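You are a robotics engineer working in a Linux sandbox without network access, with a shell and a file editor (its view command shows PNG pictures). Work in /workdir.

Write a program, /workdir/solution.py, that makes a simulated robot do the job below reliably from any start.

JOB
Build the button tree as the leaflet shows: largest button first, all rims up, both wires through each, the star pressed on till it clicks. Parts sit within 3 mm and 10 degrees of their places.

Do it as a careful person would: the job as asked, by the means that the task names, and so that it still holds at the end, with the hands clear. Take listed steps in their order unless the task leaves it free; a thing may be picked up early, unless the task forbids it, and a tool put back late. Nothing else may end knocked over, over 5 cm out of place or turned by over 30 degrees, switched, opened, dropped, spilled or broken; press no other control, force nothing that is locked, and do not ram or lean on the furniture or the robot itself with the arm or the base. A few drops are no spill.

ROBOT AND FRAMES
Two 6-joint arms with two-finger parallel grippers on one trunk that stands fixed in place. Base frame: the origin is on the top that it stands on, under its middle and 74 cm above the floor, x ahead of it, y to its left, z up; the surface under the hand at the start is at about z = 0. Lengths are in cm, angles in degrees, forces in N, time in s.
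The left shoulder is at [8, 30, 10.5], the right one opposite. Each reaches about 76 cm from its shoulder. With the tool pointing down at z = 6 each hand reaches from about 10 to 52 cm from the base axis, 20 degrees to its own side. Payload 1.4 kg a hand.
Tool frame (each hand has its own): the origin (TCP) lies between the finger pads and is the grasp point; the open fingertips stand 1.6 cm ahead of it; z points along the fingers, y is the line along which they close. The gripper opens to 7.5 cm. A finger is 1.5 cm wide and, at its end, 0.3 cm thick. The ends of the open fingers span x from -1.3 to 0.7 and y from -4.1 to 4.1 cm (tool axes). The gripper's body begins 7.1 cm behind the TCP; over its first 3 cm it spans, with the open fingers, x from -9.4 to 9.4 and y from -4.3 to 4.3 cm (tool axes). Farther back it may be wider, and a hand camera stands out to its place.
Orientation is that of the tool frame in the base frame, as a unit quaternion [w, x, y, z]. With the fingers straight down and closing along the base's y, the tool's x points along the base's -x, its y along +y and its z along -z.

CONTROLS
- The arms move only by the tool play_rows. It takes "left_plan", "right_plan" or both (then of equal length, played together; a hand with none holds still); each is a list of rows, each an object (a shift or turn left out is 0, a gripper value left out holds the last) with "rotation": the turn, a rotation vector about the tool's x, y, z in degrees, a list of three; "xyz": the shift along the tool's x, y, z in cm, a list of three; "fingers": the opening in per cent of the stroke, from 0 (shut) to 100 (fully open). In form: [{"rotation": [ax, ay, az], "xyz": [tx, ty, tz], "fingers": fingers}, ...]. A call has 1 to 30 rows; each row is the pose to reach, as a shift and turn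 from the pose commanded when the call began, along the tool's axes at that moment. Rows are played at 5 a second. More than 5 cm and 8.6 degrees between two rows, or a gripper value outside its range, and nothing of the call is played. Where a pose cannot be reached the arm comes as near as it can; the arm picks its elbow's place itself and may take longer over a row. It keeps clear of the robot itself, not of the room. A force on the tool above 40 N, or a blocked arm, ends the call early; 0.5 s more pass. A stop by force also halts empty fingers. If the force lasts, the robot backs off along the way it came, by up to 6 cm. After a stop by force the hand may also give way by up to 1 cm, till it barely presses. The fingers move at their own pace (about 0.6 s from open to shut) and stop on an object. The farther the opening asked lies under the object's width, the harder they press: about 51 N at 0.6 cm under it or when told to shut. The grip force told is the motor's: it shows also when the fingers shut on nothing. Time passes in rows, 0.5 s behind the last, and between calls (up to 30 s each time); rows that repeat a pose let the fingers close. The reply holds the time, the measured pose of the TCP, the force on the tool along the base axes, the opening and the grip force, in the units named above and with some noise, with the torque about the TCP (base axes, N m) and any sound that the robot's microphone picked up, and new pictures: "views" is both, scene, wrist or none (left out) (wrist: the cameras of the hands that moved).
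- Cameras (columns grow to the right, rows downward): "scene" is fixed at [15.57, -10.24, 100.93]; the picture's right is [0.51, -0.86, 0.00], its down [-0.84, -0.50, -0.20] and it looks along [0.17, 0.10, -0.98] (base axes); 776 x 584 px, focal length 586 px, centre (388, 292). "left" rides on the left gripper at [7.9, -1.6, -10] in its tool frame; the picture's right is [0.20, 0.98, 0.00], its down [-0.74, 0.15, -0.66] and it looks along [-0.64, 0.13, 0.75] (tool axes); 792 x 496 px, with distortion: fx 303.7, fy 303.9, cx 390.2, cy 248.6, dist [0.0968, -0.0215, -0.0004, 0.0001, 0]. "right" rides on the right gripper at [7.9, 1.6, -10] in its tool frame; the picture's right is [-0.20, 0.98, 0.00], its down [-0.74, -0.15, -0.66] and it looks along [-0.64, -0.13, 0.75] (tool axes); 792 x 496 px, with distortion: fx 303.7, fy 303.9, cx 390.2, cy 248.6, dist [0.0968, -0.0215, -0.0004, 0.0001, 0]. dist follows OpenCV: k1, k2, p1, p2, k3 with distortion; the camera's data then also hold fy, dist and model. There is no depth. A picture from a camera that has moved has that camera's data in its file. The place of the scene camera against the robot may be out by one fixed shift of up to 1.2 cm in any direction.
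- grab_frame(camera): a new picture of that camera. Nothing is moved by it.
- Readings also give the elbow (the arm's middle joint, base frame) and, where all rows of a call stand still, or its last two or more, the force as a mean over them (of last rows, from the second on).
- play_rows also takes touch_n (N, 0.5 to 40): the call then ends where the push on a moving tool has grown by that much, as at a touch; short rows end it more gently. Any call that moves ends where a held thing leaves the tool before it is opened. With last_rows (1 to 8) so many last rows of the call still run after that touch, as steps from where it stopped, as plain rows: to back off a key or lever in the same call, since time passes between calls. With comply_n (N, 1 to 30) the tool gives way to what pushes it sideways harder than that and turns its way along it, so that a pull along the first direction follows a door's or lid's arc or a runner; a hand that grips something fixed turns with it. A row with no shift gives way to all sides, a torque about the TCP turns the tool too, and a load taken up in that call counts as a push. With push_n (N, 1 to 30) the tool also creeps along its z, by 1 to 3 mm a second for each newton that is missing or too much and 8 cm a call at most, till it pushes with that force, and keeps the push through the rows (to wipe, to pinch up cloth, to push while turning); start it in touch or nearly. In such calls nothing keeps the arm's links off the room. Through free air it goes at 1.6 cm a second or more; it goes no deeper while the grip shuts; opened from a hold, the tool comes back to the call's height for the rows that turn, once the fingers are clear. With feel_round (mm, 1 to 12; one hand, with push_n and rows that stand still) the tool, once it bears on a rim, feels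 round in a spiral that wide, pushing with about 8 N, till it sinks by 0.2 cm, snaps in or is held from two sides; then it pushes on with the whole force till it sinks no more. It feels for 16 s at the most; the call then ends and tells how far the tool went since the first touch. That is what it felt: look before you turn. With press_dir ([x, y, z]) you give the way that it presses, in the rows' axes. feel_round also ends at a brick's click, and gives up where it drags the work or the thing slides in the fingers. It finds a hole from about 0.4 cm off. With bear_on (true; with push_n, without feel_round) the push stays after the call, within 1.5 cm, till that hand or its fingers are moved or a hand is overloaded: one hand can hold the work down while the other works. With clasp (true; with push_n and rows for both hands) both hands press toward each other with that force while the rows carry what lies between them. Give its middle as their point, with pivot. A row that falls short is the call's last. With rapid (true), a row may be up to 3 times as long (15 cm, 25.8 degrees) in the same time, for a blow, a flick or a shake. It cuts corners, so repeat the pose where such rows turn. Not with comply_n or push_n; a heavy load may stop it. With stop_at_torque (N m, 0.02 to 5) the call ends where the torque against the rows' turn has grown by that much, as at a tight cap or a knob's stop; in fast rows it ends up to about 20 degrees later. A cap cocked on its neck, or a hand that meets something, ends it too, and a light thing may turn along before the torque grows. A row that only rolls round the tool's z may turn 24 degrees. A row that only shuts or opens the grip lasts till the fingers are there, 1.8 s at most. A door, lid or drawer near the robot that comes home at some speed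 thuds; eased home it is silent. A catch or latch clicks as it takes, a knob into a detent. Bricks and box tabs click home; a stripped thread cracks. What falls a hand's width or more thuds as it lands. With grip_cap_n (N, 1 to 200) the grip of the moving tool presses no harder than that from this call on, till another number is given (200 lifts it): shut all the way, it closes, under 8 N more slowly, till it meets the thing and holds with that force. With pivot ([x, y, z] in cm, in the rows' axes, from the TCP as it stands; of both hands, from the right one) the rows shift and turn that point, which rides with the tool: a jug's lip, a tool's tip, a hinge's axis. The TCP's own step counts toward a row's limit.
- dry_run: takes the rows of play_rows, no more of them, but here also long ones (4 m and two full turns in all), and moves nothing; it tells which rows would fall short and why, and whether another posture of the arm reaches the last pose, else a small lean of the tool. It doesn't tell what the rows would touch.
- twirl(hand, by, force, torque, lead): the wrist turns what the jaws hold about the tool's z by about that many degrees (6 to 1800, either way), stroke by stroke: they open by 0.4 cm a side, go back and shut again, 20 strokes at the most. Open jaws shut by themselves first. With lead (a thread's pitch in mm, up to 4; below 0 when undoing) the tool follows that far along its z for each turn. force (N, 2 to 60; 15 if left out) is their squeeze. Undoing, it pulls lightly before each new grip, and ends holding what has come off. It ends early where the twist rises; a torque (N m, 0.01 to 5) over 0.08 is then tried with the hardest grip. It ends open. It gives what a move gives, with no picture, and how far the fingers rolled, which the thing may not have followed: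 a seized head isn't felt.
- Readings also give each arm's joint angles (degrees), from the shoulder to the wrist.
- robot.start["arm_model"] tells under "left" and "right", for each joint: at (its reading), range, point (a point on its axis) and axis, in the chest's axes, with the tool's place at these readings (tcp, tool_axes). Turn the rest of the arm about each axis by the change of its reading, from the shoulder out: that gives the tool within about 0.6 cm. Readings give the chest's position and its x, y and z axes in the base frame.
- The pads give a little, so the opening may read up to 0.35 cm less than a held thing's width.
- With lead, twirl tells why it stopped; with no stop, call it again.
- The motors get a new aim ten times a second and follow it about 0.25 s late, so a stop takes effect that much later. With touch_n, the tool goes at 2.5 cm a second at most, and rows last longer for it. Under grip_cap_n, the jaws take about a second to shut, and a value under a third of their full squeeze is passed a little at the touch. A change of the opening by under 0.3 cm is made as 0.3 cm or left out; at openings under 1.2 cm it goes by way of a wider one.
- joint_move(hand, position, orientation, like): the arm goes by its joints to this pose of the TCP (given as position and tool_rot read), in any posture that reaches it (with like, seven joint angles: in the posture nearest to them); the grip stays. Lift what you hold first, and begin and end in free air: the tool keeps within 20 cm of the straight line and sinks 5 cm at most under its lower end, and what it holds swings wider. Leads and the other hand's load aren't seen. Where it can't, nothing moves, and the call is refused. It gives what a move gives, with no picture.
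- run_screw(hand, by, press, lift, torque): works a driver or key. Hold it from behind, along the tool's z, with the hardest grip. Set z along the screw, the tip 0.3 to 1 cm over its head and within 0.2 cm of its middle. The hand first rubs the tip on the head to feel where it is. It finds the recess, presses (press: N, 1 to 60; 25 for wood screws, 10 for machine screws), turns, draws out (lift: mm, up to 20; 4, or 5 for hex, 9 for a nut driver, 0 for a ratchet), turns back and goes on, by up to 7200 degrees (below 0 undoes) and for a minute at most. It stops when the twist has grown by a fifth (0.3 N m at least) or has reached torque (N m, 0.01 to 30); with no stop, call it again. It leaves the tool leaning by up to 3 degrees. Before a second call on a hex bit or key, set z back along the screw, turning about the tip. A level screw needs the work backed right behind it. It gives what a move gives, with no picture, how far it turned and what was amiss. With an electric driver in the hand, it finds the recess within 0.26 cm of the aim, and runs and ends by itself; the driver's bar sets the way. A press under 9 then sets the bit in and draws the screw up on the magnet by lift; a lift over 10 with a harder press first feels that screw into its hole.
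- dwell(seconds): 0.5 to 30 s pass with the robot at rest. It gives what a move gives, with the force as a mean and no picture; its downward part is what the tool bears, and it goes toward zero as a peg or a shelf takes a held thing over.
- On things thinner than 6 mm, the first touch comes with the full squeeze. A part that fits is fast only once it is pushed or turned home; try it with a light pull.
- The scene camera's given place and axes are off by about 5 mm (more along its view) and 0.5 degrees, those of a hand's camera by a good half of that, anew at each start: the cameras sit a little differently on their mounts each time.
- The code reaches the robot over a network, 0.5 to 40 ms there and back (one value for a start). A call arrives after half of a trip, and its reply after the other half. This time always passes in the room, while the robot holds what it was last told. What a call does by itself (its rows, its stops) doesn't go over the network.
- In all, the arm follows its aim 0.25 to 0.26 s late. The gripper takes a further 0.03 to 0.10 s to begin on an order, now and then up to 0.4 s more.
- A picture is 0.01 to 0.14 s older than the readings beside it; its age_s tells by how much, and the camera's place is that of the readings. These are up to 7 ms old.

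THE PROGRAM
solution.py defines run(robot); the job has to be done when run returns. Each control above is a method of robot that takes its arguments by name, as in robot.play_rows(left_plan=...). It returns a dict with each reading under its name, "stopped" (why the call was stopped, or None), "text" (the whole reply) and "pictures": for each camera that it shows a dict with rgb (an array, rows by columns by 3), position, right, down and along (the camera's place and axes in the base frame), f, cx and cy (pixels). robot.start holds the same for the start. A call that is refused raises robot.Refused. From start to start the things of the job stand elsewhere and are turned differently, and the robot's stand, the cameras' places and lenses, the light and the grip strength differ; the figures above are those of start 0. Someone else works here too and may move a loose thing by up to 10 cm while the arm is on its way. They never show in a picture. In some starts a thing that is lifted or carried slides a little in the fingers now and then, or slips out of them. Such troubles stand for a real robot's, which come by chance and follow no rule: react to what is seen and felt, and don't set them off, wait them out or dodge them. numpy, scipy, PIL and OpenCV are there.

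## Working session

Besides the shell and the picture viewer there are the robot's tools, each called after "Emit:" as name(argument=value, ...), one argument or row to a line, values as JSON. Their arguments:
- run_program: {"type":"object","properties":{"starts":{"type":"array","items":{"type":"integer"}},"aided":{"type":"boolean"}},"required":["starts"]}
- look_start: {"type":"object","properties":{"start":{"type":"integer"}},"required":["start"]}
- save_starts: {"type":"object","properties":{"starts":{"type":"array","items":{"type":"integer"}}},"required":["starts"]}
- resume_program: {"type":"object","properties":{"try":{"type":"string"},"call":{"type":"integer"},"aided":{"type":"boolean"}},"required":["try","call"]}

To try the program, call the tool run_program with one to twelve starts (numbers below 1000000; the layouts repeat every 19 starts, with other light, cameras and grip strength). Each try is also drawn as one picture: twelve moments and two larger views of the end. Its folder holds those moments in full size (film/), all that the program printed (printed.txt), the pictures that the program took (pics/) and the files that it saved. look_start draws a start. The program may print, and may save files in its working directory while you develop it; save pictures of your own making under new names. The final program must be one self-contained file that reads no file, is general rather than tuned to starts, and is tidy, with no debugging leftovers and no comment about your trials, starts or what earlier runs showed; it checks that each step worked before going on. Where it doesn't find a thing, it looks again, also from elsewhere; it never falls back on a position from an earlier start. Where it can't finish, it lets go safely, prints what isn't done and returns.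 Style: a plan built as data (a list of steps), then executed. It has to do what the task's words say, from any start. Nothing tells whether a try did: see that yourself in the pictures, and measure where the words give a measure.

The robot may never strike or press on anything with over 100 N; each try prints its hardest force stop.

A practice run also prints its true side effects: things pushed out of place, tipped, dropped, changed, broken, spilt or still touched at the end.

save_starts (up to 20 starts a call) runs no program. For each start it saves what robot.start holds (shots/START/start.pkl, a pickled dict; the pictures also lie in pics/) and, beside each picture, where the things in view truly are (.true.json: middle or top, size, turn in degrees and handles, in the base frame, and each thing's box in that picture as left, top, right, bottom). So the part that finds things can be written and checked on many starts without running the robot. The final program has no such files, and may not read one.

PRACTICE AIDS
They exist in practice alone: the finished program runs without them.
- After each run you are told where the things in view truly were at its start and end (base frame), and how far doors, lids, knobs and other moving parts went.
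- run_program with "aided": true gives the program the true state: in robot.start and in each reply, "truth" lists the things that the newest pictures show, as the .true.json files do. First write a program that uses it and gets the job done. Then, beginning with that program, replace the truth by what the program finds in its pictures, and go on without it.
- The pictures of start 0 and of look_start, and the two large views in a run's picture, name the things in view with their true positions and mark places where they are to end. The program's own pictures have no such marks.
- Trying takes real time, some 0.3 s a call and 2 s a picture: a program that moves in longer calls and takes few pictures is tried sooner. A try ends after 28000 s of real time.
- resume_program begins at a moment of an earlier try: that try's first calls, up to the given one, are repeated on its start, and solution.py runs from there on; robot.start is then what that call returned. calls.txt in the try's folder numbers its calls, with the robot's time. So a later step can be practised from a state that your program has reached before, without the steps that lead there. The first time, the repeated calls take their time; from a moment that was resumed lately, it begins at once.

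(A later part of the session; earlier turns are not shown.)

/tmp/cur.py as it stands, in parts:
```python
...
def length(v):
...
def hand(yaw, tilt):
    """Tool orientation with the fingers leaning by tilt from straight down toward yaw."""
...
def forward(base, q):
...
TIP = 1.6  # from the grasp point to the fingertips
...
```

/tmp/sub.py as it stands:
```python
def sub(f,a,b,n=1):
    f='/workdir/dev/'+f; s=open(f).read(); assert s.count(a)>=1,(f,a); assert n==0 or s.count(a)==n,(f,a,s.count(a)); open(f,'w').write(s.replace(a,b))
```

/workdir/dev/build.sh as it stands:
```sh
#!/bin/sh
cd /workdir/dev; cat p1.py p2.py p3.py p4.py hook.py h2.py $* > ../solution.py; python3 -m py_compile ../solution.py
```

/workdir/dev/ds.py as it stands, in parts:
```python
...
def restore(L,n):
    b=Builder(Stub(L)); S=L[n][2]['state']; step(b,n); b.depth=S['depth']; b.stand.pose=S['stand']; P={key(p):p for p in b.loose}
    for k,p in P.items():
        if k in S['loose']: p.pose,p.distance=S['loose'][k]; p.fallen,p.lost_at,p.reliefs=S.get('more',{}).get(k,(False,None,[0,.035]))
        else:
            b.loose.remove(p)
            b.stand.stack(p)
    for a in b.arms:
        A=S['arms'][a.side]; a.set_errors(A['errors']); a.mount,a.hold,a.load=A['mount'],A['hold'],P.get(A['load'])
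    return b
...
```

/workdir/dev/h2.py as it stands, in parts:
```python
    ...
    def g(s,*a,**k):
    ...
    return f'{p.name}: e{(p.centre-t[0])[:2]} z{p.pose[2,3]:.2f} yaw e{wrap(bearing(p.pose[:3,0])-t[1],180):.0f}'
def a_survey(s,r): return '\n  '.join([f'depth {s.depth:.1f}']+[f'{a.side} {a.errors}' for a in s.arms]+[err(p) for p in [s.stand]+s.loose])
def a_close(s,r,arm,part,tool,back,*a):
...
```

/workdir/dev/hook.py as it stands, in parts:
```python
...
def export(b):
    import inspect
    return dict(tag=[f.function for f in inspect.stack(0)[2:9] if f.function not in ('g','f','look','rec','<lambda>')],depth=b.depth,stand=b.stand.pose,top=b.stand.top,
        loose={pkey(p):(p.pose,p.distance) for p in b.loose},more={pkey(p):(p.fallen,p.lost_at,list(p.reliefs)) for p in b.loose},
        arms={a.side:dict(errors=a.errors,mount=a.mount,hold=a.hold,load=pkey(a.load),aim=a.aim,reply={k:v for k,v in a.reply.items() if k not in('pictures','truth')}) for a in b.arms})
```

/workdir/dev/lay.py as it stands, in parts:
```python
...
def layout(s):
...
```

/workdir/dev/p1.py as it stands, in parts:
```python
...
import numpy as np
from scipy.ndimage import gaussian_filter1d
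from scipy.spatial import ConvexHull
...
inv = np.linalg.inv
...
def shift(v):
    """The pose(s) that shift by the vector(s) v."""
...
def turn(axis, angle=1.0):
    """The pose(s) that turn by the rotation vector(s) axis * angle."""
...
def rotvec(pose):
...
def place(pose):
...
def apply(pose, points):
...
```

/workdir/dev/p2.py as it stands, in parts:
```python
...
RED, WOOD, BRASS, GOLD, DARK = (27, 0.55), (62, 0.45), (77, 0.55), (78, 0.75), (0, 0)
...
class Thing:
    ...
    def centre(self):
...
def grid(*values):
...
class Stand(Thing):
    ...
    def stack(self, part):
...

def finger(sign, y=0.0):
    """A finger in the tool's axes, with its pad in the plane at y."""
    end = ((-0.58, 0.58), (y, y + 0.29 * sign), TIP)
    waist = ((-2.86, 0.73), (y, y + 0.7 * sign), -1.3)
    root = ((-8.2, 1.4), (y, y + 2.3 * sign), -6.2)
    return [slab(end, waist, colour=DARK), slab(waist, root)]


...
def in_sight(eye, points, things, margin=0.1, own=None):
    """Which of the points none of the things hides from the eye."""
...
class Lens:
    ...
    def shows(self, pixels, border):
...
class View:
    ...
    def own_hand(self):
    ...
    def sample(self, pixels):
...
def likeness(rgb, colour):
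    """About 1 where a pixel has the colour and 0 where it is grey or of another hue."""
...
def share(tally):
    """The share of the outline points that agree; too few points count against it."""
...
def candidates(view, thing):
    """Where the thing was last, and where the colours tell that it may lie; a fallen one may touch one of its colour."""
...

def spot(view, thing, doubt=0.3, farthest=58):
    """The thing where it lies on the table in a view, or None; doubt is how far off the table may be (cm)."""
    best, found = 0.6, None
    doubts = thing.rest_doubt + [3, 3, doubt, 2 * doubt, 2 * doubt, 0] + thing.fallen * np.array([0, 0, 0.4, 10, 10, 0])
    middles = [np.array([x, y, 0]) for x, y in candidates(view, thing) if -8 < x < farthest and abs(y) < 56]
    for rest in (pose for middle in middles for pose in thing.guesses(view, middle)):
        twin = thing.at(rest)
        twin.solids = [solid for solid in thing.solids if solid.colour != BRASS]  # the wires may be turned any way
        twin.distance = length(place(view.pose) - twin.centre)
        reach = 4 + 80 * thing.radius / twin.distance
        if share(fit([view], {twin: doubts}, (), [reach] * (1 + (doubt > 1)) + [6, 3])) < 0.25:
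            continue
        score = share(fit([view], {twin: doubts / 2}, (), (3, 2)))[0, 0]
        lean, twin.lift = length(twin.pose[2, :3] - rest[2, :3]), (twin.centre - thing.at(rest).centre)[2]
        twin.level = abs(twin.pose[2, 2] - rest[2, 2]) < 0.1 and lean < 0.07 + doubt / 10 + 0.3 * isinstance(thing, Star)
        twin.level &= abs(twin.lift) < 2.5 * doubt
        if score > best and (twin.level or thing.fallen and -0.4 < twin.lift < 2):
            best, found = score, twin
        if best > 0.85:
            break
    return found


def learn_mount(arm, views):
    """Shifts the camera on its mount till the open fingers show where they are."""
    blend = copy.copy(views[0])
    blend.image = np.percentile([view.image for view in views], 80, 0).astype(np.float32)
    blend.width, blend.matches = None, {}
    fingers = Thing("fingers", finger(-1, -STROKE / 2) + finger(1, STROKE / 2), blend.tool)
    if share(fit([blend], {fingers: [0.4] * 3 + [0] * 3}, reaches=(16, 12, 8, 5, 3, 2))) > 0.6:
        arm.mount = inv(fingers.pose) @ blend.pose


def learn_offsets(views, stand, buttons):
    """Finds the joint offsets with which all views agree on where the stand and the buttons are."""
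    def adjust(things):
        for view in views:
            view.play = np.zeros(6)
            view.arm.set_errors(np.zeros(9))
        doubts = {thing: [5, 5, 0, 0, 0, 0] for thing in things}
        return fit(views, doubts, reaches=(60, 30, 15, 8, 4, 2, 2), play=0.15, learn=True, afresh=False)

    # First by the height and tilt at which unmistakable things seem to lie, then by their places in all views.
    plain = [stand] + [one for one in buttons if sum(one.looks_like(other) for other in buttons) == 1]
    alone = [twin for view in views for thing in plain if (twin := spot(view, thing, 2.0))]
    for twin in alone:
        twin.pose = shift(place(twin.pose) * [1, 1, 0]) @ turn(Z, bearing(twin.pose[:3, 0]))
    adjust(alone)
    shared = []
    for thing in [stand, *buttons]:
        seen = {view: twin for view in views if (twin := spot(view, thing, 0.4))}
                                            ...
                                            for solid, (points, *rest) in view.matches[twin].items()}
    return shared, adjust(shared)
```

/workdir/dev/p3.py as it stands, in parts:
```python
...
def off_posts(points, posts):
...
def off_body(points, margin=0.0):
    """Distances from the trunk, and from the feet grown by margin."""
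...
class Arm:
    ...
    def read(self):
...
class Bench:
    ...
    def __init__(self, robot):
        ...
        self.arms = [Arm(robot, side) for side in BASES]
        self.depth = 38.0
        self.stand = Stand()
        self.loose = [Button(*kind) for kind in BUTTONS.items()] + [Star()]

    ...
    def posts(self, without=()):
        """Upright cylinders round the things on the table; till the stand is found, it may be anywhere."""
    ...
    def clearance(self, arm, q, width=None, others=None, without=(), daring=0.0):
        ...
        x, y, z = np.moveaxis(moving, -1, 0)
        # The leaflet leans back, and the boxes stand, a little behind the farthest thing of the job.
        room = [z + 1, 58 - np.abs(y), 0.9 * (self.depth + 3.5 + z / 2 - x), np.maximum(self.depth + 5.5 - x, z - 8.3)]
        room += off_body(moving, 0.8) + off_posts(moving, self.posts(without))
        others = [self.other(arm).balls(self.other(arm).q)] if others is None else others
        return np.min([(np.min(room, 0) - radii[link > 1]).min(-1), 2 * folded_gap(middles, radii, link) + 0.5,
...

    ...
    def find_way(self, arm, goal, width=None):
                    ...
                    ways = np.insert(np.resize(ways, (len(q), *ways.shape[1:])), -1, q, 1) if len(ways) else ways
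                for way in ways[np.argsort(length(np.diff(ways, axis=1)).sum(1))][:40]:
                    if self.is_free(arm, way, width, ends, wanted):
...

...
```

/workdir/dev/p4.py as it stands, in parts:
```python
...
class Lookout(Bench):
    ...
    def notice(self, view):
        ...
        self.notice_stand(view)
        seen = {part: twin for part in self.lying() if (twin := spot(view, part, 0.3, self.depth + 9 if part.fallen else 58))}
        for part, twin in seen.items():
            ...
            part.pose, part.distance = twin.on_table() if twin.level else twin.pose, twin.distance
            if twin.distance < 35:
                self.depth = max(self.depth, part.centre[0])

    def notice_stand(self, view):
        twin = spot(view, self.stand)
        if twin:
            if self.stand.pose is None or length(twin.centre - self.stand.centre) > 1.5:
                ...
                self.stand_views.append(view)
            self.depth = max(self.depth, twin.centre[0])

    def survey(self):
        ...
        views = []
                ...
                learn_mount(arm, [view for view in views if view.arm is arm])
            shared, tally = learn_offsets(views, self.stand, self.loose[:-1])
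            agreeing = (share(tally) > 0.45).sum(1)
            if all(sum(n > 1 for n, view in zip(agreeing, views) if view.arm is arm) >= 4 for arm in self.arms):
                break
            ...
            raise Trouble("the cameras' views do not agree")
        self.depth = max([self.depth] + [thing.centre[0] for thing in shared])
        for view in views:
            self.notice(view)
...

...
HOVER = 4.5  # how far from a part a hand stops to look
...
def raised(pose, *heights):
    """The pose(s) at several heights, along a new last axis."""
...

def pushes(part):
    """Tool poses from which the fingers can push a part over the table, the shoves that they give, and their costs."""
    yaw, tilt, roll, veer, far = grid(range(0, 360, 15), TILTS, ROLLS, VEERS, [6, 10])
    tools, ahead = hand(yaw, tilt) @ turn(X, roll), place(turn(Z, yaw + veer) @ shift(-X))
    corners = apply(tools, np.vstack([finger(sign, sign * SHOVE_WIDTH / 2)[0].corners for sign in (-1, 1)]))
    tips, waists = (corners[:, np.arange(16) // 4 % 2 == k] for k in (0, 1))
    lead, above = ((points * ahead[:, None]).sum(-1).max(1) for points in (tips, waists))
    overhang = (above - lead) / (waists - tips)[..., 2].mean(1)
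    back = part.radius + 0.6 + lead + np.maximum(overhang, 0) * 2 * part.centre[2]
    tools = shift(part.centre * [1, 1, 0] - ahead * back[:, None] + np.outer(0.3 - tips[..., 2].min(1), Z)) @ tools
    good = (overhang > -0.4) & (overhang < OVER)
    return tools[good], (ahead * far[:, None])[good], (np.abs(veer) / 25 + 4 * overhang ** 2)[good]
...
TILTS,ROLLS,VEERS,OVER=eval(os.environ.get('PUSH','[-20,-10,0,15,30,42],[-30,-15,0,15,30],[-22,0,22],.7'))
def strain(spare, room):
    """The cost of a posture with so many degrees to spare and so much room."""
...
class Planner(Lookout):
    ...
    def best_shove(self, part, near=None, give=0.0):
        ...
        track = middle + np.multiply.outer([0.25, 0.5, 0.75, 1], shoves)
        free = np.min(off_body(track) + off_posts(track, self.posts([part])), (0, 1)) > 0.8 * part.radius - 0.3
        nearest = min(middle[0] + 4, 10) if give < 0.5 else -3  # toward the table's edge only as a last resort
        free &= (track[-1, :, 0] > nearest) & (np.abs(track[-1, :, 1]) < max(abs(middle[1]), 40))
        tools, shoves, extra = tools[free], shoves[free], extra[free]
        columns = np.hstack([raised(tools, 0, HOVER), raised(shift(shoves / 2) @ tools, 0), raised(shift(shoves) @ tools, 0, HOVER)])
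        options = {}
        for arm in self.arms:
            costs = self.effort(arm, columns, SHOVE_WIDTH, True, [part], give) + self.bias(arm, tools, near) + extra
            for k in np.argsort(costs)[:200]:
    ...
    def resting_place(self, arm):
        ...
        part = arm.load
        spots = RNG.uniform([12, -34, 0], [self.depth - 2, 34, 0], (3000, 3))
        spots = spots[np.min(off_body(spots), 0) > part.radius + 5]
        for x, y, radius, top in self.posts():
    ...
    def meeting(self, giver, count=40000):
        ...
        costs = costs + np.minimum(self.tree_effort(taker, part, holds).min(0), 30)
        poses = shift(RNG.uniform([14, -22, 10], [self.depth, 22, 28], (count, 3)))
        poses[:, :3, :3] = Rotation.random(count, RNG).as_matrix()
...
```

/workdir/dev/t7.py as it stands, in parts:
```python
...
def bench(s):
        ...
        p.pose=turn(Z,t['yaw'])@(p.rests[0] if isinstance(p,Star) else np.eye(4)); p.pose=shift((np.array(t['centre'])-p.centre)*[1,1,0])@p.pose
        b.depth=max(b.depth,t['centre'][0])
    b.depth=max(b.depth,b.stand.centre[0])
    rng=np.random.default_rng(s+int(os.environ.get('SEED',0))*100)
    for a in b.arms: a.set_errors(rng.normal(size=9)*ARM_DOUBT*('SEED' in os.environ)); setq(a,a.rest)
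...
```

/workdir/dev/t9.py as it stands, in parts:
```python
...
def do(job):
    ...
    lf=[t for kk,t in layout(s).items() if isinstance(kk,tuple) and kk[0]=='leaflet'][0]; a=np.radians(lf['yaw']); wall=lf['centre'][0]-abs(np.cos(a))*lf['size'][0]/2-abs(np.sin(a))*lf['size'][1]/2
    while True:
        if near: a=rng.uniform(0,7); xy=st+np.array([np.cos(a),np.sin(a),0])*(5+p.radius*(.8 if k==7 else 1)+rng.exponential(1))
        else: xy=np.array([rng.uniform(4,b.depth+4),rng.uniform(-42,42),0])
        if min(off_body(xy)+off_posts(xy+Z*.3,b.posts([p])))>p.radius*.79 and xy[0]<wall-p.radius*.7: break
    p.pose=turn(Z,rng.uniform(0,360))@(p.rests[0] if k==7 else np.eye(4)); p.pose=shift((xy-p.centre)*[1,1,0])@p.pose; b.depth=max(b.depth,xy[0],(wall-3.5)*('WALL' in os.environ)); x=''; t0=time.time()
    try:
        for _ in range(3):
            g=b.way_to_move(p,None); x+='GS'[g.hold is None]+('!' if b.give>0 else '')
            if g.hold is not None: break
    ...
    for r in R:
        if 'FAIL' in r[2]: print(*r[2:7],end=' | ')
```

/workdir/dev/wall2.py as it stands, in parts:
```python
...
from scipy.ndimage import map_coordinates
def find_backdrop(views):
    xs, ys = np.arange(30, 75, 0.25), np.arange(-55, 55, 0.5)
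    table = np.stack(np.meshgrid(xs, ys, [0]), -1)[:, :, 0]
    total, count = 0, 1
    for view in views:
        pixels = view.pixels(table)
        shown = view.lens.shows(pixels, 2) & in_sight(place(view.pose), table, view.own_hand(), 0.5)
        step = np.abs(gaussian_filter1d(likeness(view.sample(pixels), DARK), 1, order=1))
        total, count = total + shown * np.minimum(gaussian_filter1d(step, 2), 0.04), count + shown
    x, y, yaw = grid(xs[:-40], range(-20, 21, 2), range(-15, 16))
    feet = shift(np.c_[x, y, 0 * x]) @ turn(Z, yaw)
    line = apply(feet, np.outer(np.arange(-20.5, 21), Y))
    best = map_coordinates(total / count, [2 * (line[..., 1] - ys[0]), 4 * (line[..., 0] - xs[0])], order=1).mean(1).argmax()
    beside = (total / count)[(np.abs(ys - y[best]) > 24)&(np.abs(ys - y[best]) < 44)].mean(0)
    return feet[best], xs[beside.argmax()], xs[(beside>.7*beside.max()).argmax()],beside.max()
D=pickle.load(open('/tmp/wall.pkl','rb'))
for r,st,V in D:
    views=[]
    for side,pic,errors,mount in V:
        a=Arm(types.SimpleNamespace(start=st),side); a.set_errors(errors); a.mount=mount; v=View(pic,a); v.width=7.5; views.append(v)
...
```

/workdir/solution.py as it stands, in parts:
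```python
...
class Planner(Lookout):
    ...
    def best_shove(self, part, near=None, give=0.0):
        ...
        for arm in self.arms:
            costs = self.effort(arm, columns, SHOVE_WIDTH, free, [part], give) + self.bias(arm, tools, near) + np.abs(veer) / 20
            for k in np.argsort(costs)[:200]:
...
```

```bash
cd /workdir/dev; export OMP_NUM_THREADS=1; grep -n "depth" p*.py h2.py hook.py ds.py t7.py t9.py | grep -v "start, depth\|linspace(0, depth"; python3 - <<'E'
from sub import sub
sub('p1.py','from scipy.ndimage import gaussian_filter1d','from scipy.ndimage import gaussian_filter1d, map_coordinates')
sub('p2.py','''def finger(sign, y=0.0):''','''class Backdrop(namedtuple("Backdrop", "leaflet boxes")):
    """The leaflet, by the pose of its foot's middle, and the x at which the boxes beside it begin."""

    def room(self, points):
        x, y, z = np.moveaxis(apply(inv(self.leaflet), points), -1, 0)
        return np.minimum(np.maximum(0.9 * (z / 2 - x), np.abs(y) - 23),  # it leans back
                          np.max([self.boxes - points[..., 0], z - 8.3, 19 - np.abs(y)], 0))


def finger(sign, y=0.0):''')
sub('p2.py','''def spot(view, thing, doubt=0.3, farthest=58):''','''def spot(view, thing, doubt=0.3, backdrop=Backdrop(shift(58 * X), 58)):''')
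sub('p2.py','''    middles = [np.array([x, y, 0]) for x, y in candidates(view, thing) if -8 < x < farthest and abs(y) < 56]
''','''    middles = np.array([(x, y, 0) for x, y in candidates(view, thing) if x > -8 and abs(y) < 56]).reshape(-1, 3)
    middles = middles[backdrop.room(middles) > -1.5]
''')
sub('p2.py','''def learn_mount(arm, views):''','''def find_backdrop(views):
    """The feet of the leaflet and of the boxes: the long straight edges on the table that the views agree on."""
    xs, ys = np.arange(30, 75, 0.25), np.arange(-55, 55, 0.25)
    table = np.stack(np.meshgrid(xs, ys, [0]), -1)[:, :, 0]
    total, count = 0, 1
    for view in views:
        pixels = view.pixels(table)
        shown = view.lens.shows(pixels, 2) & in_sight(place(view.pose), table, view.own_hand(), 0.5)
        step = np.abs(gaussian_filter1d(likeness(view.sample(pixels), DARK), 1, order=1))
        total, count = total + shown * np.minimum(gaussian_filter1d(step, 2), 0.04), count + shown
    x, y, yaw = grid(xs[:-40], range(-20, 21, 2), range(-15, 16))
    feet = shift(np.c_[x, y, 0 * x]) @ turn(Z, yaw)
    cells = 4 * (apply(feet, np.outer(range(-20, 21), Y)) - table[0, 0])
    best = map_coordinates(total / count, [cells[..., 1], cells[..., 0]], order=1).mean(1).argmax()
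    beside = (total / count)[np.abs(np.abs(ys - y[best]) - 34) < 10].mean(0)
    return Backdrop(shift(-X) @ feet[best], xs[beside.argmax()] - 1)


def learn_mount(arm, views):''')
sub('p3.py','''        self.depth = 38.0
''','''        self.backdrop = Backdrop(shift(41 * X), 41)  # taken to be near, till it has been seen
''')
sub('p3.py','''        # The leaflet leans back, and the boxes stand, a little behind the farthest thing of the job.
        room = [z + 1, 58 - np.abs(y), 0.9 * (self.depth + 3.5 + z / 2 - x), np.maximum(self.depth + 5.5 - x, z - 8.3)]
        room += off_body(moving, 0.8) + off_posts(moving, self.posts(without))
''','''        room = [z + 1, 58 - np.abs(y), 66 - x, self.backdrop.room(moving)]
        room += off_body(moving, 0.8) + off_posts(moving, self.posts(without))
''')
sub('p4.py','''spot(view, part, 0.3, self.depth + 9 if part.fallen else 58))}''','''spot(view, part, 0.3, self.backdrop))}''')
sub('p4.py','''            if twin.distance < 35:
                self.depth = max(self.depth, part.centre[0])
''','')
sub('p4.py','''            self.depth = max(self.depth, twin.centre[0])
''','')
sub('p4.py','''        twin = spot(view, self.stand)
''','''        twin = spot(view, self.stand, 0.3, self.backdrop)
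''')
sub('p4.py','''            shared, tally = learn_offsets(views, self.stand, self.loose[:-1])
            agreeing = (share(tally) > 0.45).sum(1)
''','''            agreeing = (share(learn_offsets(views, self.stand, self.loose[:-1])) > 0.45).sum(1)
''')
sub('p2.py','return shared, adjust(shared)','return adjust(shared)')
sub('p4.py','''        self.depth = max([self.depth] + [thing.centre[0] for thing in shared])
''','''        self.backdrop = find_backdrop(views)
''')
sub('p4.py','''[self.depth - 2, 34, 0], (3000, 3))
        spots = spots[np.min(off_body(spots), 0) > part.radius + 5]''','''[44, 34, 0], (3000, 3))
        spots = spots[np.min(off_body(spots) + [self.backdrop.room(spots)], 0) > part.radius + 5]''')
sub('p4.py','[self.depth, 22, 28]','[42, 22, 28]')
sub('p4.py','''off_body(track) + off_posts(track, self.posts([part])), (0, 1))''','''off_body(track) + off_posts(track, self.posts([part])) + [self.backdrop.room(track) + 1], (0, 1))''')
sub('hook.py','depth=b.depth,','backdrop=tuple(b.backdrop),')
sub('h2.py',"f'depth {s.depth:.1f}'","f'backdrop {place(s.backdrop.leaflet)} {rotvec(s.backdrop.leaflet)[2]:.0f} {s.backdrop.boxes}'")
sub('ds.py',"b.depth=S['depth']; ","b.backdrop=Backdrop(*S['backdrop']) if 'backdrop' in S else Backdrop(shift(X*(S['depth']+3.5)),S['depth']+5.5); ")
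sub('t7.py','''        b.depth=max(b.depth,t['centre'][0])
    b.depth=max(b.depth,b.stand.centre[0])
''','''    O={k[0]:t for k,t in T.items() if isinstance(k,tuple)}; lf,bx=O['leaflet'],O['stock box']
    b.backdrop=Backdrop(shift([*lf['centre'][:2],0])@turn(Z,lf['yaw']+90)@shift(-X*(lf['size'][1]/2+.5)),bx['centre'][0]-bx['size'][1]/2-.6)
''')
s=open('t9.py').read()
a=s.index("    lf=["); b=s.index("    while True")
s=s[:a]+s[b:]
s=s.replace("rng.uniform(4,b.depth+4)","rng.uniform(4,52)").replace("xy[0]<wall-p.radius*.7","b.backdrop.room(xy[None])[0]>p.radius*.7-.5").replace(" b.depth=max(b.depth,xy[0],(wall-3.5)*('WALL' in os.environ));","")
s=s.replace("x+='GS'[g.hold is None]+","x+='GS'[g.hold is None]+").replace("if 'FAIL' in r[2]: print(*r[2:7],end=' | ')","if 'FAIL' in r[2]: print(*r[3:7],end=' | ')")
open('t9.py','w').write(s)
E
for P in "[-20,-10,0,15,30,42],[-30,-15,0,15,30],[-22,0,22],.75" "[-15,0,15,30,42],[-30,-15,0,15,30],[-135,-90,-45,-22,0,22,45,90,135,180],.75"; do echo $P; PUSH=$P python3 t9.py 30; echo; done
```

```text
p3.py:211:        self.depth = 38.0
p3.py:238:        room = [z + 1, 58 - np.abs(y), 0.9 * (self.depth + 3.5 + z / 2 - x), np.maximum(self.depth + 5.5 - x, z - 8.3)]
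p4.py:36:        seen = {part: twin for part in self.lying() if (twin := spot(view, part, 0.3, self.depth + 9 if part.fallen else 58))}
p4.py:51:                self.depth = max(self.depth, part.centre[0])
p4.py:60:            self.depth = max(self.depth, twin.centre[0])
p4.py:76:        self.depth = max([self.depth] + [thing.centre[0] for thing in shared])
p4.py:259:        spots = RNG.uniform([12, -34, 0], [self.depth - 2, 34, 0], (3000, 3))
p4.py:276:        poses = shift(RNG.uniform([14, -22, 10], [self.depth, 22, 28], (count, 3)))
h2.py:28:def a_survey(s,r): return '\n  '.join([f'depth {s.depth:.1f}']+[f'{a.side} {a.errors}' for a in s.arms]+[err(p) for p in [s.stand]+s.loose])
hook.py:26:    return dict(tag=[f.function for f in inspect.stack(0)[2:9] if f.function not in ('g','f','look','rec','<lambda>')],depth=b.depth,stand=b.stand.pose,top=b.stand.top,
ds.py:16:    b=Builder(Stub(L)); S=L[n][2]['state']; step(b,n); b.depth=S['depth']; b.stand.pose=S['stand']; P={key(p):p for p in b.loose}
t7.py:11:        b.depth=max(b.depth,t['centre'][0])
t7.py:12:    b.depth=max(b.depth,b.stand.centre[0])
t9.py:11:        else: xy=np.array([rng.uniform(4,b.depth+4),rng.uniform(-42,42),0])
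t9.py:13:    p.pose=turn(Z,rng.uniform(0,360))@(p.rests[0] if k==7 else np.eye(4)); p.pose=shift((xy-p.centre)*[1,1,0])@p.pose; b.depth=max(b.depth,xy[0],(wall-3.5)*('WALL' in os.environ)); x=''; t0=time.time()
[-20,-10,0,15,30,42],[-30,-15,0,15,30],[-22,0,22],.75
near,star (1, 1) {'SG': 29, 'G': 60, 'FAIL': 5, 'G!': 3, 'S!G': 5}
near,star (1, 0) {'G': 163, 'SG': 8, 'S!G': 8, 'FAIL': 3, 'G!': 1}
near,star (0, 1) {'G': 104, 'S!G': 4, 'FAIL': 2, 'SG': 2}
near,star (0, 0) {'G': 162, 'FAIL': 3, 'SG': 3, 'G!': 3, 'S!G': 2}
max t 5.721685886383057
1 0 [ 13. -34.] [-27. -36.] | 3 7 [9. 2.] [-5. -5.] | 3 2 [6. 4.] [-8. -3.] | 3 7 [7. 6.] [-7. -1.] | 3 7 [8. 3.] [-7. -4.] | 4 3 [47. 10.] [7. 2.] | 4 2 [47. 10.] [8. 3.] | 4 7 [ 12. -34.] [-27. -42.] | 9 3 [ 12. -29.] [-25. -38.] | 11 5 [40. 12.] [8. 1.] | 11 7 [40. 11.] [7. 0.] | 16 7 [ 12. -26.] [-28. -30.] | 16 7 [47.  9.] [6. 4.] | 
[-15,0,15,30,42],[-30,-15,0,15,30],[-135,-90,-45,-22,0,22,45,90,135,180],.75
near,star (1, 1) {'SG': 30, 'G': 60, 'FAIL': 5, 'G!': 3, 'S!G': 4}
near,star (1, 0) {'G': 163, 'SG': 8, 'S!G': 8, 'FAIL': 3, 'G!': 1}
near,star (0, 1) {'G': 104, 'S!G': 4, 'FAIL': 2, 'SG': 2}
near,star (0, 0) {'G': 162, 'FAIL': 3, 'SG': 3, 'G!': 3, 'S!G': 2}
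max t 7.703927278518677
1 0 [ 13. -34.] [-27. -36.] | 3 7 [9. 2.] [-5. -5.] | 3 2 [6. 4.] [-8. -3.] | 3 7 [7. 6.] [-7. -1.] | 3 7 [8. 3.] [-7. -4.] | 4 3 [47. 10.] [7. 2.] | 4 2 [47. 10.] [8. 3.] | 4 7 [ 12. -34.] [-27. -42.] | 9 3 [ 12. -29.] [-25. -38.] | 11 5 [40. 12.] [8. 1.] | 11 7 [40. 11.] [7. 0.] | 16 7 [ 12. -26.] [-28. -30.] | 16 7 [47.  9.] [6. 4.] | 
```

```bash
cd /workdir/dev; export OMP_NUM_THREADS=1; python3 - <<'E'
from sub import sub
s=open('p4.py').read()
a=s.index('def pushes(part):'); b=s.index('def strain(spare, room):')
s=s[:a]+'''def pushes(part):
    """Tool poses from which the fingers' edges can push a part over the table, their shoves, and their costs."""
    yaw, tilt, roll, veer, far = grid(range(0, 360, 15), [-20, -10, 0, 15, 30], range(-30, 31, 15), [-22, 0, 22], [6, 10])
    ahead = place(turn(Z, yaw + veer) @ shift(-X))
    back = part.radius + 1.2 + 2 * part.centre[2] * np.tan(np.radians(np.maximum(tilt, 0)))
    tips = part.centre * [1, 1, 0] - ahead * back[:, None] + np.outer(0.3 + np.hypot(tilt / 100, roll / 70), Z)
    tools = shift(tips) @ hand(yaw, tilt) @ turn(X, roll) @ shift(-Z * TIP)
    return tools, ahead * far[:, None], np.abs(veer) / 20 + (tilt / 25) ** 2 + (roll / 15) ** 2


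'''+s[b:]
open('p4.py','w').write(s)
sub('p4.py','''        columns = np.hstack([raised(tools, 0, HOVER), raised(shift(shoves / 2) @ tools, 0), raised(shift(shoves) @ tools, 0, HOVER)])
''','''        columns = np.hstack([raised(shift(along * shoves) @ tools, 0, HOVER) for along in (0, 0.5, 1)])
''')
sub('p4.py','''        tools, shoves, extra = tools[free], shoves[free], extra[free]
''','')
sub('p4.py','SHOVE_WIDTH, True, [part], give)','SHOVE_WIDTH, free, [part], give)')
sub('p3.py','''                for way in ways[np.argsort(length(np.diff(ways, axis=1)).sum(1))][:40]:''','''                highest = place(forward(arm.base, ways))[..., 2].max(1)
                for way in ways[np.argsort(length(np.diff(ways, axis=1)).sum(1) + 4 * highest)][:40]:''')
E
python3 t9.py 30; echo; python3 t7.py
```

```text
near,star (1, 1) {'SG': 26, 'G': 60, 'FAIL': 5, 'G!': 5, 'S!G': 6}
near,star (1, 0) {'G': 163, 'SG': 9, 'G!': 2, 'FAIL': 6, 'S!G': 3}
near,star (0, 1) {'G': 104, 'SG': 3, 'S!G': 4, 'FAIL': 1}
near,star (0, 0) {'G': 162, 'S!G': 2, 'SG': 4, 'FAIL': 2, 'G!': 3}
max t 5.25956916809082
3 7 [9. 2.] [-5. -5.] | 3 2 [6. 4.] [-8. -3.] | 3 7 [7. 6.] [-7. -1.] | 3 7 [8. 3.] [-7. -4.] | 4 3 [47.  6.] [ 8. -2.] | 4 3 [47. 10.] [7. 2.] | 4 2 [47. 10.] [8. 3.] | 9 3 [ 12. -29.] [-25. -38.] | 11 5 [40. 12.] [8. 1.] | 11 7 [40. 11.] [7. 0.] | 11 6 [39.  9.] [ 6. -2.] | 16 7 [ 12. -26.] [-28. -30.] | 16 5 [47. -0.] [ 7. -5.] | 16 7 [47.  9.] [6. 4.] | 
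0 r1 l1 l1 r1 l1 r1 l1 r7H(5,743)w0.7 5s
1 r1 l1# l1 l2 l1 r1 l1 r1H(5,682)w0.7 6s
2 r1 l1# l1 l1 l1 r2 l2 l10S[-3. 10.]r2H(6,335)#w0.7 9s
3 r1 l1 l1 r1 l1 l1 l1 r7H(9,735)w3.6 5s
4 r2 l1 l1 l1# ? l1# l1 l2H(7,306)w0.7 6s
5 l1# l1 l1 l1 r5 l1 l1 r3H(7,753)#w0.7 7s
6 l1# r3 l1 l1# l1 l1 l1 r1H(5,669)w0.7 7s
7 r1 l1 l1 l1# l12S[ 4. -9.]l7 l1 l1 r1H(5,295)#w0.7 8s
8 r1 r1# r2# r1 r2# r1# r1# l8H(8,109)#w0.7 6s
9 r2 l1# l1 l1# l1 l2# l1 l4H(7,162)w0.7 8s
10 l1 l1 l1 l1# l1 l1 l2 r2H(6,653)#w0.7 6s
11 r2 l1# l7 l2 r1# l1# l1# r44g0.3S[9. 4.]r37>r1H(5,346)#w0.7 9s
12 r1 l1 l1 r2 l1 l1 l1 r4H(5,271)#w0.7 5s
13 r1 l1 l1 l1# l1 l1# l1 r35>r1H(5,766)w0.7 7s
14 l1# r1 l1 l1# l1 r1 l1 r1H(5,578)w0.7 8s
15 r1 l1 l1 l1# l1 r1 r1 r1H(5,363)w0.7 5s
16 r1 l1 l1 l1# l1 l1# l1 r1H(6,406)w0.7 7s
17 l1# l1 l1 l1# l1 l1 l1 r1H(6,293)#w0.7 9s
18 ? r2# l1 l1# r2# l1# l2 r1H(5,581)#w0.7 6s
```

```bash
cd /workdir/dev; export OMP_NUM_THREADS=1; python3 -c "
from lay import *
print(layout(7)[3.8]['centre'],layout(7)['tree stand']['centre'])"; grep -h "hover\|3.8 cm" ../runs/023_start121/say.txt | cut -c1-170 | head -14; cat x_flip.py | head -20; ./build.sh x_drop.py
```

```text
[13.9, 34.9, 0.4] [26.4, 5.7, 6.4]
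  3.8 cm button: e[0.13 0.09] z0.00 yaw e71
[65s #22-24 cpu0.8] hover cost 1.1 right shove None
[123s #83-86 cpu0.8] hover cost 0.8 left shove None
[181s #147-150 cpu0.8] hover cost 1.1 left shove None
[244s #219-222 cpu1.6] hover cost 0.9 left shove None
[302s #272-276 cpu1.7] hover cost 12.4 left shove [ 3.75 -9.27  0.  ]
[310s #276-285 cpu0.1] close_in 3.8 cm button left w 1.48 at [12.89 38.03  2.  ] tilt 19 q [ 51.  -4.  48.  64.   7. -38.] 3.8 cm button: e[-0.23 -0.04] z0.17 yaw e1 F [-
[325s #290-295 cpu1.3] hover cost 37.3 left shove None
[330s #295-300 cpu0.1] close_in 3.8 cm button left w 5.62 at [14.53 27.5   1.69] tilt 22 q [  7.  -3.  51.  63.  -7. -18.] 3.8 cm button: e[-0.11 -0.03] z0.24 yaw e-1 F [
[332s #303-303 cpu0.0] feel_load True seen 0.93 hold [ 0.04 -0.    1.85] w 3.63 tilt 5.4 3.8 cm button: e[-0.15  0.01] z4.41 yaw e-0 truth (array([14.4, 27.3,  4.5]), 67.
[356s #316-318 cpu1.5] hover cost 1.1 left shove None
[360s #318-322 cpu0.1] close_in 3.8 cm button left w 5.62 at [19.76 23.43  1.77] tilt 25 q [-14. -29.  60.  50. -24.  70.] 3.8 cm button: e[ 0.03 -0.24] z0.00 yaw e-1 F [
[363s #325-325 cpu0.0] feel_load True seen 0.79 hold [0.41 0.   1.79] w 3.66 tilt 0.7 3.8 cm button: e[ 0.1  -0.07] z4.23 yaw e1 truth (array([20.2, 22.9,  4.6]), 75.0, 1
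[405s #364-367 cpu0.9] hover cost 2.5 right shove None

_mp=make_plan
def make_plan(b):
    def flip(p):
        def f():
            if b.holder() is None: b.pin_stand(); b.take(p)
            a=b.holder()
            if not getattr(p,'done',0):
                b.feel_load(a,a.look()); a.hold=a.hold@p.over; b.hand_over(a); p.done=1; a=b.holder()
            b.feel_load(a,a.look()); b.put_aside(a)
        return Step('flip '+p.name,None,[f])
    P=_mp(b); return P[:1]+[flip(p) for p in b.loose[:-1]]+P[1:]
```

Emit:
run_program(
  starts=[200,201,202,203,204,205],
  aided=true,
)

```text
start 200: the program ran to its end; ended at 1446 s after 1449 calls; force stops 0; side effects: none; picture: runs/024_start200/film.png
truly, at the start (base frame, cm): tree stand middle [23.6, 7.7, 6.4], turned 3.0 degrees; coat button middle [40.8, -5.4, 0.4], turned -148.0 degrees; coat button middle [29.9, 21.2, 0.4], turned 171.0 degrees; coat button middle [39.8, 37.3, 0.4], turned 12.0 degrees; coat button middle [23.6, -5.5, 0.4], turned 11.0 degrees; coat button middle [21.6, 24.6, 0.4], turned -106.0 degrees; coat button middle [40.9, 9.1, 0.4], turned -74.0 degrees; coat button middle [33.0, 7.8, 0.4], turned -41.0 degrees; tree star middle [16.8, -13.4, 0.9], turned -148.0 degrees; stock box middle [66.5, -27.5, 4.1], turned -90.0 degrees; stock box middle [66.5, 44.5, 4.1], turned -90.0 degrees; leaflet middle [60.8, 5.0, 13.3], turned -79.0 degrees; stock box middle [66.5, -47.5, 4.1], turned -90.0 degrees
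truly, at the end (base frame, cm): tree stand middle [23.6, 7.7, 6.4], turned 3.0 degrees; coat button middle [23.7, 7.7, 6.6], turned -175.0 degrees; coat button middle [23.7, 7.8, 7.4], turned -176.0 degrees; coat button middle [23.7, 7.8, 8.2], turned 4.0 degrees; coat button middle [23.7, 7.7, 9.0], turned 3.0 degrees; coat button middle [23.6, 7.7, 9.8], turned -177.0 degrees; coat button middle [23.7, 7.7, 10.6], turned 180.0 degrees; coat button middle [23.7, 7.7, 11.4], turned 4.0 degrees; tree star middle [23.6, 7.7, 14.1], turned -177.0 degrees; stock box middle [66.5, -27.5, 4.1], turned -90.0 degrees; stock box middle [66.5, -47.5, 4.1], turned -90.0 degrees; stock box middle [66.5, 44.5, 4.1], turned -90.0 degrees
thread the 3.8 cm button: dropped
thread the 3.8 cm button: dropped
thread the 3.8 cm button: the 3.8 cm button does not come to rest over the wires
thread the 3.8 cm button: the 3.8 cm button does not come to rest over the wires
thread the 3.8 cm button: the 3.8 cm button does not come to rest over the wires
thread the 3.8 cm button: the 3.8 cm button does not come to rest over the wires
thread the 3.8 cm button: the 3.8 cm button does not come to rest over the wires
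thread the 3.8 cm button: the 3.8 cm button and the wires do not show clearly
thread the 3.2 cm button: dropped
thread the 3.2 cm button: dropped
thread the 2.6 cm button: dropped
thread the 2.6 cm button: dropped
thread the 2.6 cm button: the 2.6 cm button does not go onto the wires
thread the 2.6 cm button: the right arm is at the end of its reach
The button tree is built.

start 201: the program ran to its end; ended at 2589 s after 1336 calls; force stops 2, the hardest at 49 N; side effects: none; picture: runs/024_start201/film.png
truly, at the start (base frame, cm): tree stand middle [32.6, 10.9, 6.4], turned 144.0 degrees; coat button middle [25.7, -24.1, 0.4], turned 51.0 degrees; coat button middle [20.3, -12.8, 0.4], turned 160.0 degrees; coat button middle [17.0, 36.5, 0.4], turned -67.0 degrees; coat button middle [9.3, -3.4, 0.4], turned -59.0 degrees; coat button middle [16.1, 17.3, 0.4], turned -28.0 degrees; coat button middle [22.8, -2.6, 0.4], turned -76.0 degrees; coat button middle [35.1, -5.6, 0.4], turned -17.0 degrees; tree star middle [3.0, -16.1, 0.9], turned -178.0 degrees; stock box middle [56.5, -32.5, 4.1], turned -90.0 degrees; stock box middle [56.5, 39.5, 4.1], turned -90.0 degrees; leaflet middle [51.8, 2.8, 13.3], turned -91.0 degrees; stock box middle [56.5, -52.5, 4.1], turned -90.0 degrees
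truly, at the end (base frame, cm): tree stand middle [27.1, 4.6, 6.4], turned 143.0 degrees; tree star middle [-0.1, -18.0, 0.9], turned -136.0 degrees; stock box middle [56.5, -32.5, 4.1], turned -90.0 degrees; stock box middle [56.5, 39.5, 4.1], turned -90.0 degrees; stock box middle [56.5, -52.5, 4.1], turned -90.0 degrees; leaflet middle [51.9, 2.8, 13.3], turned -91.0 degrees; gable panel middle [35.4, 75.4, 4.4], turned -90.0 degrees
thread the 5.3 cm button: dropped
thread the 5.3 cm button: dropped
thread the 5.3 cm button: the left arm was stopped: stopped in row 19 (left hand): the held thing left the tool; the commanded pose is now the measured one
thread the 4.3 cm button: dropped
thread the 4.3 cm button: dropped
thread the 3.8 cm button: dropped
thread the 3.8 cm button: dropped
thread the 3.2 cm button: dropped
thread the 3.2 cm button: dropped
thread the 3.2 cm button: the 3.2 cm button does not stay in sight
thread the 3.2 cm button: the 3.2 cm button does not stay in sight
thread the 3.2 cm button: the 3.2 cm button does not stay in sight
thread the 3.2 cm button: the 3.2 cm button does not stay in sight
thread the 3.2 cm button: the 3.2 cm button does not stay in sight
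thread the 3.2 cm button: the 3.2 cm button does not stay in sight
thread the 3.2 cm button: the 3.2 cm button lies where no hand can take it
thread the 2.6 cm button: dropped
thread the 2.6 cm button: dropped
press the star on: the right arm was stopped: stopped in row 11 (right hand): the force on the tool passed its limit at 49 N (the readings are from after the stop); the commanded pose is now the measured one
press the star on: the right arm was stopped: stopped in row 12 (right hand): the force on the tool passed its limit at 43 N (the readings are from after the stop); the commanded pose is now the measured one
press the star on: the star lies where no hand can take it
press the star on: the star lies where no hand can take it
press the star on: the star lies where no hand can take it
press the star on: the star lies where no hand can take it
press the star on: the star lies where no hand can take it
press the star on: the star lies where no hand can take it
press the star on: the star lies where no hand can take it
press the star on: the star lies where no hand can take it
Not done: press the star on; move the hands clear

start 202: the program ran to its end; ended at 1330 s after 933 calls; force stops 0; side effects: none; picture: runs/024_start202/film.png
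truly, at the start (base frame, cm): tree stand middle [18.1, 5.0, 6.4], turned -16.0 degrees; coat button middle [32.0, -24.4, 0.4], turned 61.0 degrees; coat button middle [30.4, 14.3, 0.4], turned 38.0 degrees; coat button middle [36.9, 37.5, 0.4], turned 57.0 degrees; coat button middle [21.5, -4.9, 0.4], turned -2.0 degrees; coat button middle [27.4, 24.0, 0.4], turned -30.0 degrees; coat button middle [31.7, 0.0, 0.4], turned 48.0 degrees; coat button middle [38.0, 22.8, 0.4], turned -156.0 degrees; tree star middle [15.4, -7.9, 0.9], turned -1.0 degrees; stock box middle [61.5, -27.5, 4.1], turned -90.0 degrees; leaflet middle [56.2, 8.7, 13.3], turned -88.0 degrees; stock box middle [61.5, 44.5, 4.1], turned -90.0 degrees; stock box middle [61.5, -47.5, 4.1], turned -90.0 degrees
truly, at the end (base frame, cm): tree stand middle [18.1, 5.0, 6.4], turned -16.0 degrees; coat button middle [18.1, 5.0, 6.6], turned 164.0 degrees; coat button middle [18.0, 5.1, 7.4], turned -16.0 degrees; coat button middle [18.1, 4.9, 8.2], turned 164.0 degrees; coat button middle [18.1, 5.0, 9.0], turned -21.0 degrees; coat button middle [18.0, 5.1, 9.8], turned -15.0 degrees; coat button middle [18.1, 5.0, 10.6], turned -14.0 degrees; coat button middle [18.0, 5.0, 11.4], turned 165.0 degrees; tree star middle [18.1, 5.0, 14.1], turned 166.0 degrees; stock box middle [61.5, 44.5, 4.1], turned -90.0 degrees; stock box middle [61.5, -27.5, 4.1], turned -90.0 degrees; leaflet middle [56.2, 8.7, 13.3], turned -88.0 degrees; stock box middle [61.5, -47.5, 4.1], turned -90.0 degrees
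thread the 5.8 cm button: dropped
thread the 5.8 cm button: dropped
thread the 4.8 cm button: dropped
thread the 4.8 cm button: dropped
thread the 4.3 cm button: dropped
thread the 3.2 cm button: dropped
thread the 3.2 cm button: the 3.2 cm button does not stay in sight
thread the 3.2 cm button: the 3.2 cm button does not stay in sight
thread the 3.2 cm button: dropped
thread the 2.6 cm button: dropped
thread the 2.6 cm button: dropped
press the star on: dropped
press the star on: the hands cannot pass the star to each other
press the star on: dropped
The button tree is built.

start 203: the program ran to its end; ended at 693 s after 650 calls; force stops 0; side effects: none; picture: runs/024_start203/film.png
truly, at the start (base frame, cm): tree stand middle [39.8, 2.2, 6.4], turned -79.0 degrees; coat button middle [47.1, -26.0, 0.4], turned -135.0 degrees; coat button middle [31.4, 14.9, 0.4], turned -72.0 degrees; coat button middle [45.8, 28.2, 0.4], turned -7.0 degrees; coat button middle [31.2, -14.5, 0.4], turned -83.0 degrees; coat button middle [18.8, 16.7, 0.4], turned 138.0 degrees; coat button middle [29.3, -5.2, 0.4], turned -89.0 degrees; coat button middle [46.2, 21.7, 0.4], turned 13.0 degrees; tree star middle [18.8, -22.0, 0.9], turned 145.0 degrees; stock box middle [66.5, -32.5, 4.1], turned -90.0 degrees; stock box middle [66.5, 39.5, 4.1], turned -90.0 degrees; leaflet middle [63.9, 4.2, 13.3], turned -89.0 degrees; stock box middle [66.5, -52.5, 4.1], turned -90.0 degrees
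truly, at the end (base frame, cm): tree stand middle [39.8, 2.2, 6.4], turned -79.0 degrees; coat button middle [39.8, 2.1, 6.6], turned -77.0 degrees; coat button middle [39.8, 2.2, 7.4], turned -80.0 degrees; coat button middle [39.8, 2.2, 8.2], turned -80.0 degrees; coat button middle [39.8, 2.2, 9.0], turned 104.0 degrees; coat button middle [39.8, 2.2, 9.8], turned 102.0 degrees; coat button middle [39.8, 2.2, 10.6], turned -76.0 degrees; coat button middle [39.8, 2.2, 11.4], turned -81.0 degrees; tree star middle [39.8, 2.2, 14.1], turned -79.0 degrees; stock box middle [66.5, -32.5, 4.1], turned -90.0 degrees; stock box middle [66.5, 39.5, 4.1], turned -90.0 degrees
thread the 5.8 cm button: dropped
thread the 4.8 cm button: dropped
thread the 4.3 cm button: dropped
press the star on: dropped
The button tree is built.

start 204: the program ran to its end; ended at 776 s after 652 calls; force stops 1, the hardest at 40 N; side effects: none; picture: runs/024_start204/film.png
truly, at the start (base frame, cm): tree stand middle [29.1, 6.6, 6.4], turned 95.0 degrees; coat button middle [35.3, -11.8, 0.4], turned 54.0 degrees; coat button middle [8.5, 13.7, 0.4], turned 6.0 degrees; coat button middle [37.1, 25.2, 0.4], turned 41.0 degrees; coat button middle [17.1, -2.9, 0.4], turned -93.0 degrees; coat button middle [28.7, 30.4, 0.4], turned 160.0 degrees; coat button middle [25.2, -3.9, 0.4], turned -168.0 degrees; coat button middle [39.5, 4.9, 0.4], turned -172.0 degrees; tree star middle [12.1, -10.4, 0.9], turned -120.0 degrees; stock box middle [61.5, -27.5, 4.1], turned -90.0 degrees; leaflet middle [56.6, 7.7, 13.3], turned -99.0 degrees; stock box middle [61.5, 44.5, 4.1], turned -90.0 degrees; stock box middle [61.5, -47.5, 4.1], turned -90.0 degrees
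truly, at the end (base frame, cm): tree stand middle [29.1, 6.6, 6.4], turned 96.0 degrees; coat button middle [29.1, 6.6, 6.6], turned 96.0 degrees; coat button middle [29.1, 6.6, 7.4], turned -86.0 degrees; coat button middle [29.1, 6.7, 8.2], turned 92.0 degrees; coat button middle [29.1, 6.7, 9.0], turned -85.0 degrees; coat button middle [29.1, 6.6, 9.8], turned 95.0 degrees; coat button middle [29.1, 6.7, 10.6], turned -85.0 degrees; coat button middle [29.1, 6.6, 11.4], turned -85.0 degrees; tree star middle [29.1, 6.6, 14.1], turned 95.0 degrees; stock box middle [61.5, -27.5, 4.1], turned -90.0 degrees; stock box middle [61.5, 44.5, 4.1], turned -90.0 degrees; stock box middle [61.5, -47.5, 4.1], turned -90.0 degrees; leaflet middle [56.6, 7.7, 13.3], turned -99.0 degrees
thread the 5.8 cm button: dropped
thread the 5.8 cm button: dropped
thread the 5.3 cm button: dropped
thread the 5.3 cm button: dropped
thread the 4.3 cm button: dropped
thread the 3.8 cm button: the left arm was stopped: stopped in row 1 (left hand): the force on the tool passed its limit at 40 N (the readings are from after the stop); the commanded pose is now the measured one
thread the 3.8 cm button: dropped
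press the star on: dropped
press the star on: dropped
The button tree is built.

start 205: the program ran to its end; ended at 799 s after 713 calls; force stops 0; side effects: none; picture: runs/024_start205/film.png
truly, at the start (base frame, cm): tree stand middle [16.8, 6.7, 6.4], turned -38.0 degrees; coat button middle [41.2, -15.4, 0.4], turned -163.0 degrees; coat button middle [32.4, 20.5, 0.4], turned -90.0 degrees; coat button middle [37.5, 29.7, 0.4], turned -10.0 degrees; coat button middle [17.1, -11.4, 0.4], turned 110.0 degrees; coat button middle [29.1, -3.8, 0.4], turned -61.0 degrees; coat button middle [39.7, -3.1, 0.4], turned 112.0 degrees; tree star middle [29.3, -28.2, 0.9], turned -5.0 degrees; stock box middle [66.5, -32.5, 4.1], turned -90.0 degrees; stock box middle [66.5, 39.5, 4.1], turned -90.0 degrees; stock box middle [66.5, -52.5, 4.1], turned -90.0 degrees; leaflet middle [64.4, 1.2, 13.3], turned -83.0 degrees
truly, at the end (base frame, cm): tree stand middle [16.8, 6.7, 6.4], turned -38.0 degrees; coat button middle [16.8, 6.7, 6.6], turned 143.0 degrees; coat button middle [16.8, 6.7, 7.4], turned 143.0 degrees; coat button middle [16.8, 6.7, 8.2], turned -39.0 degrees; coat button middle [16.8, 6.7, 9.0], turned 143.0 degrees; coat button middle [16.8, 6.7, 9.8], turned 140.0 degrees; coat button middle [16.7, 6.7, 10.6], turned -37.0 degrees; coat button middle [16.8, 6.6, 11.4], turned 142.0 degrees; tree star middle [16.8, 6.7, 14.1], turned 143.0 degrees; cottage roof middle [24.0, 74.5, 4.5], turned -90.0 degrees; stock box middle [66.5, -32.5, 4.1], turned -90.0 degrees; stock box middle [66.5, 39.5, 4.1], turned -90.0 degrees
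thread the 5.8 cm button: dropped
thread the 5.8 cm button: dropped
thread the 4.8 cm button: dropped
thread the 4.8 cm button: dropped
The button tree is built.
```

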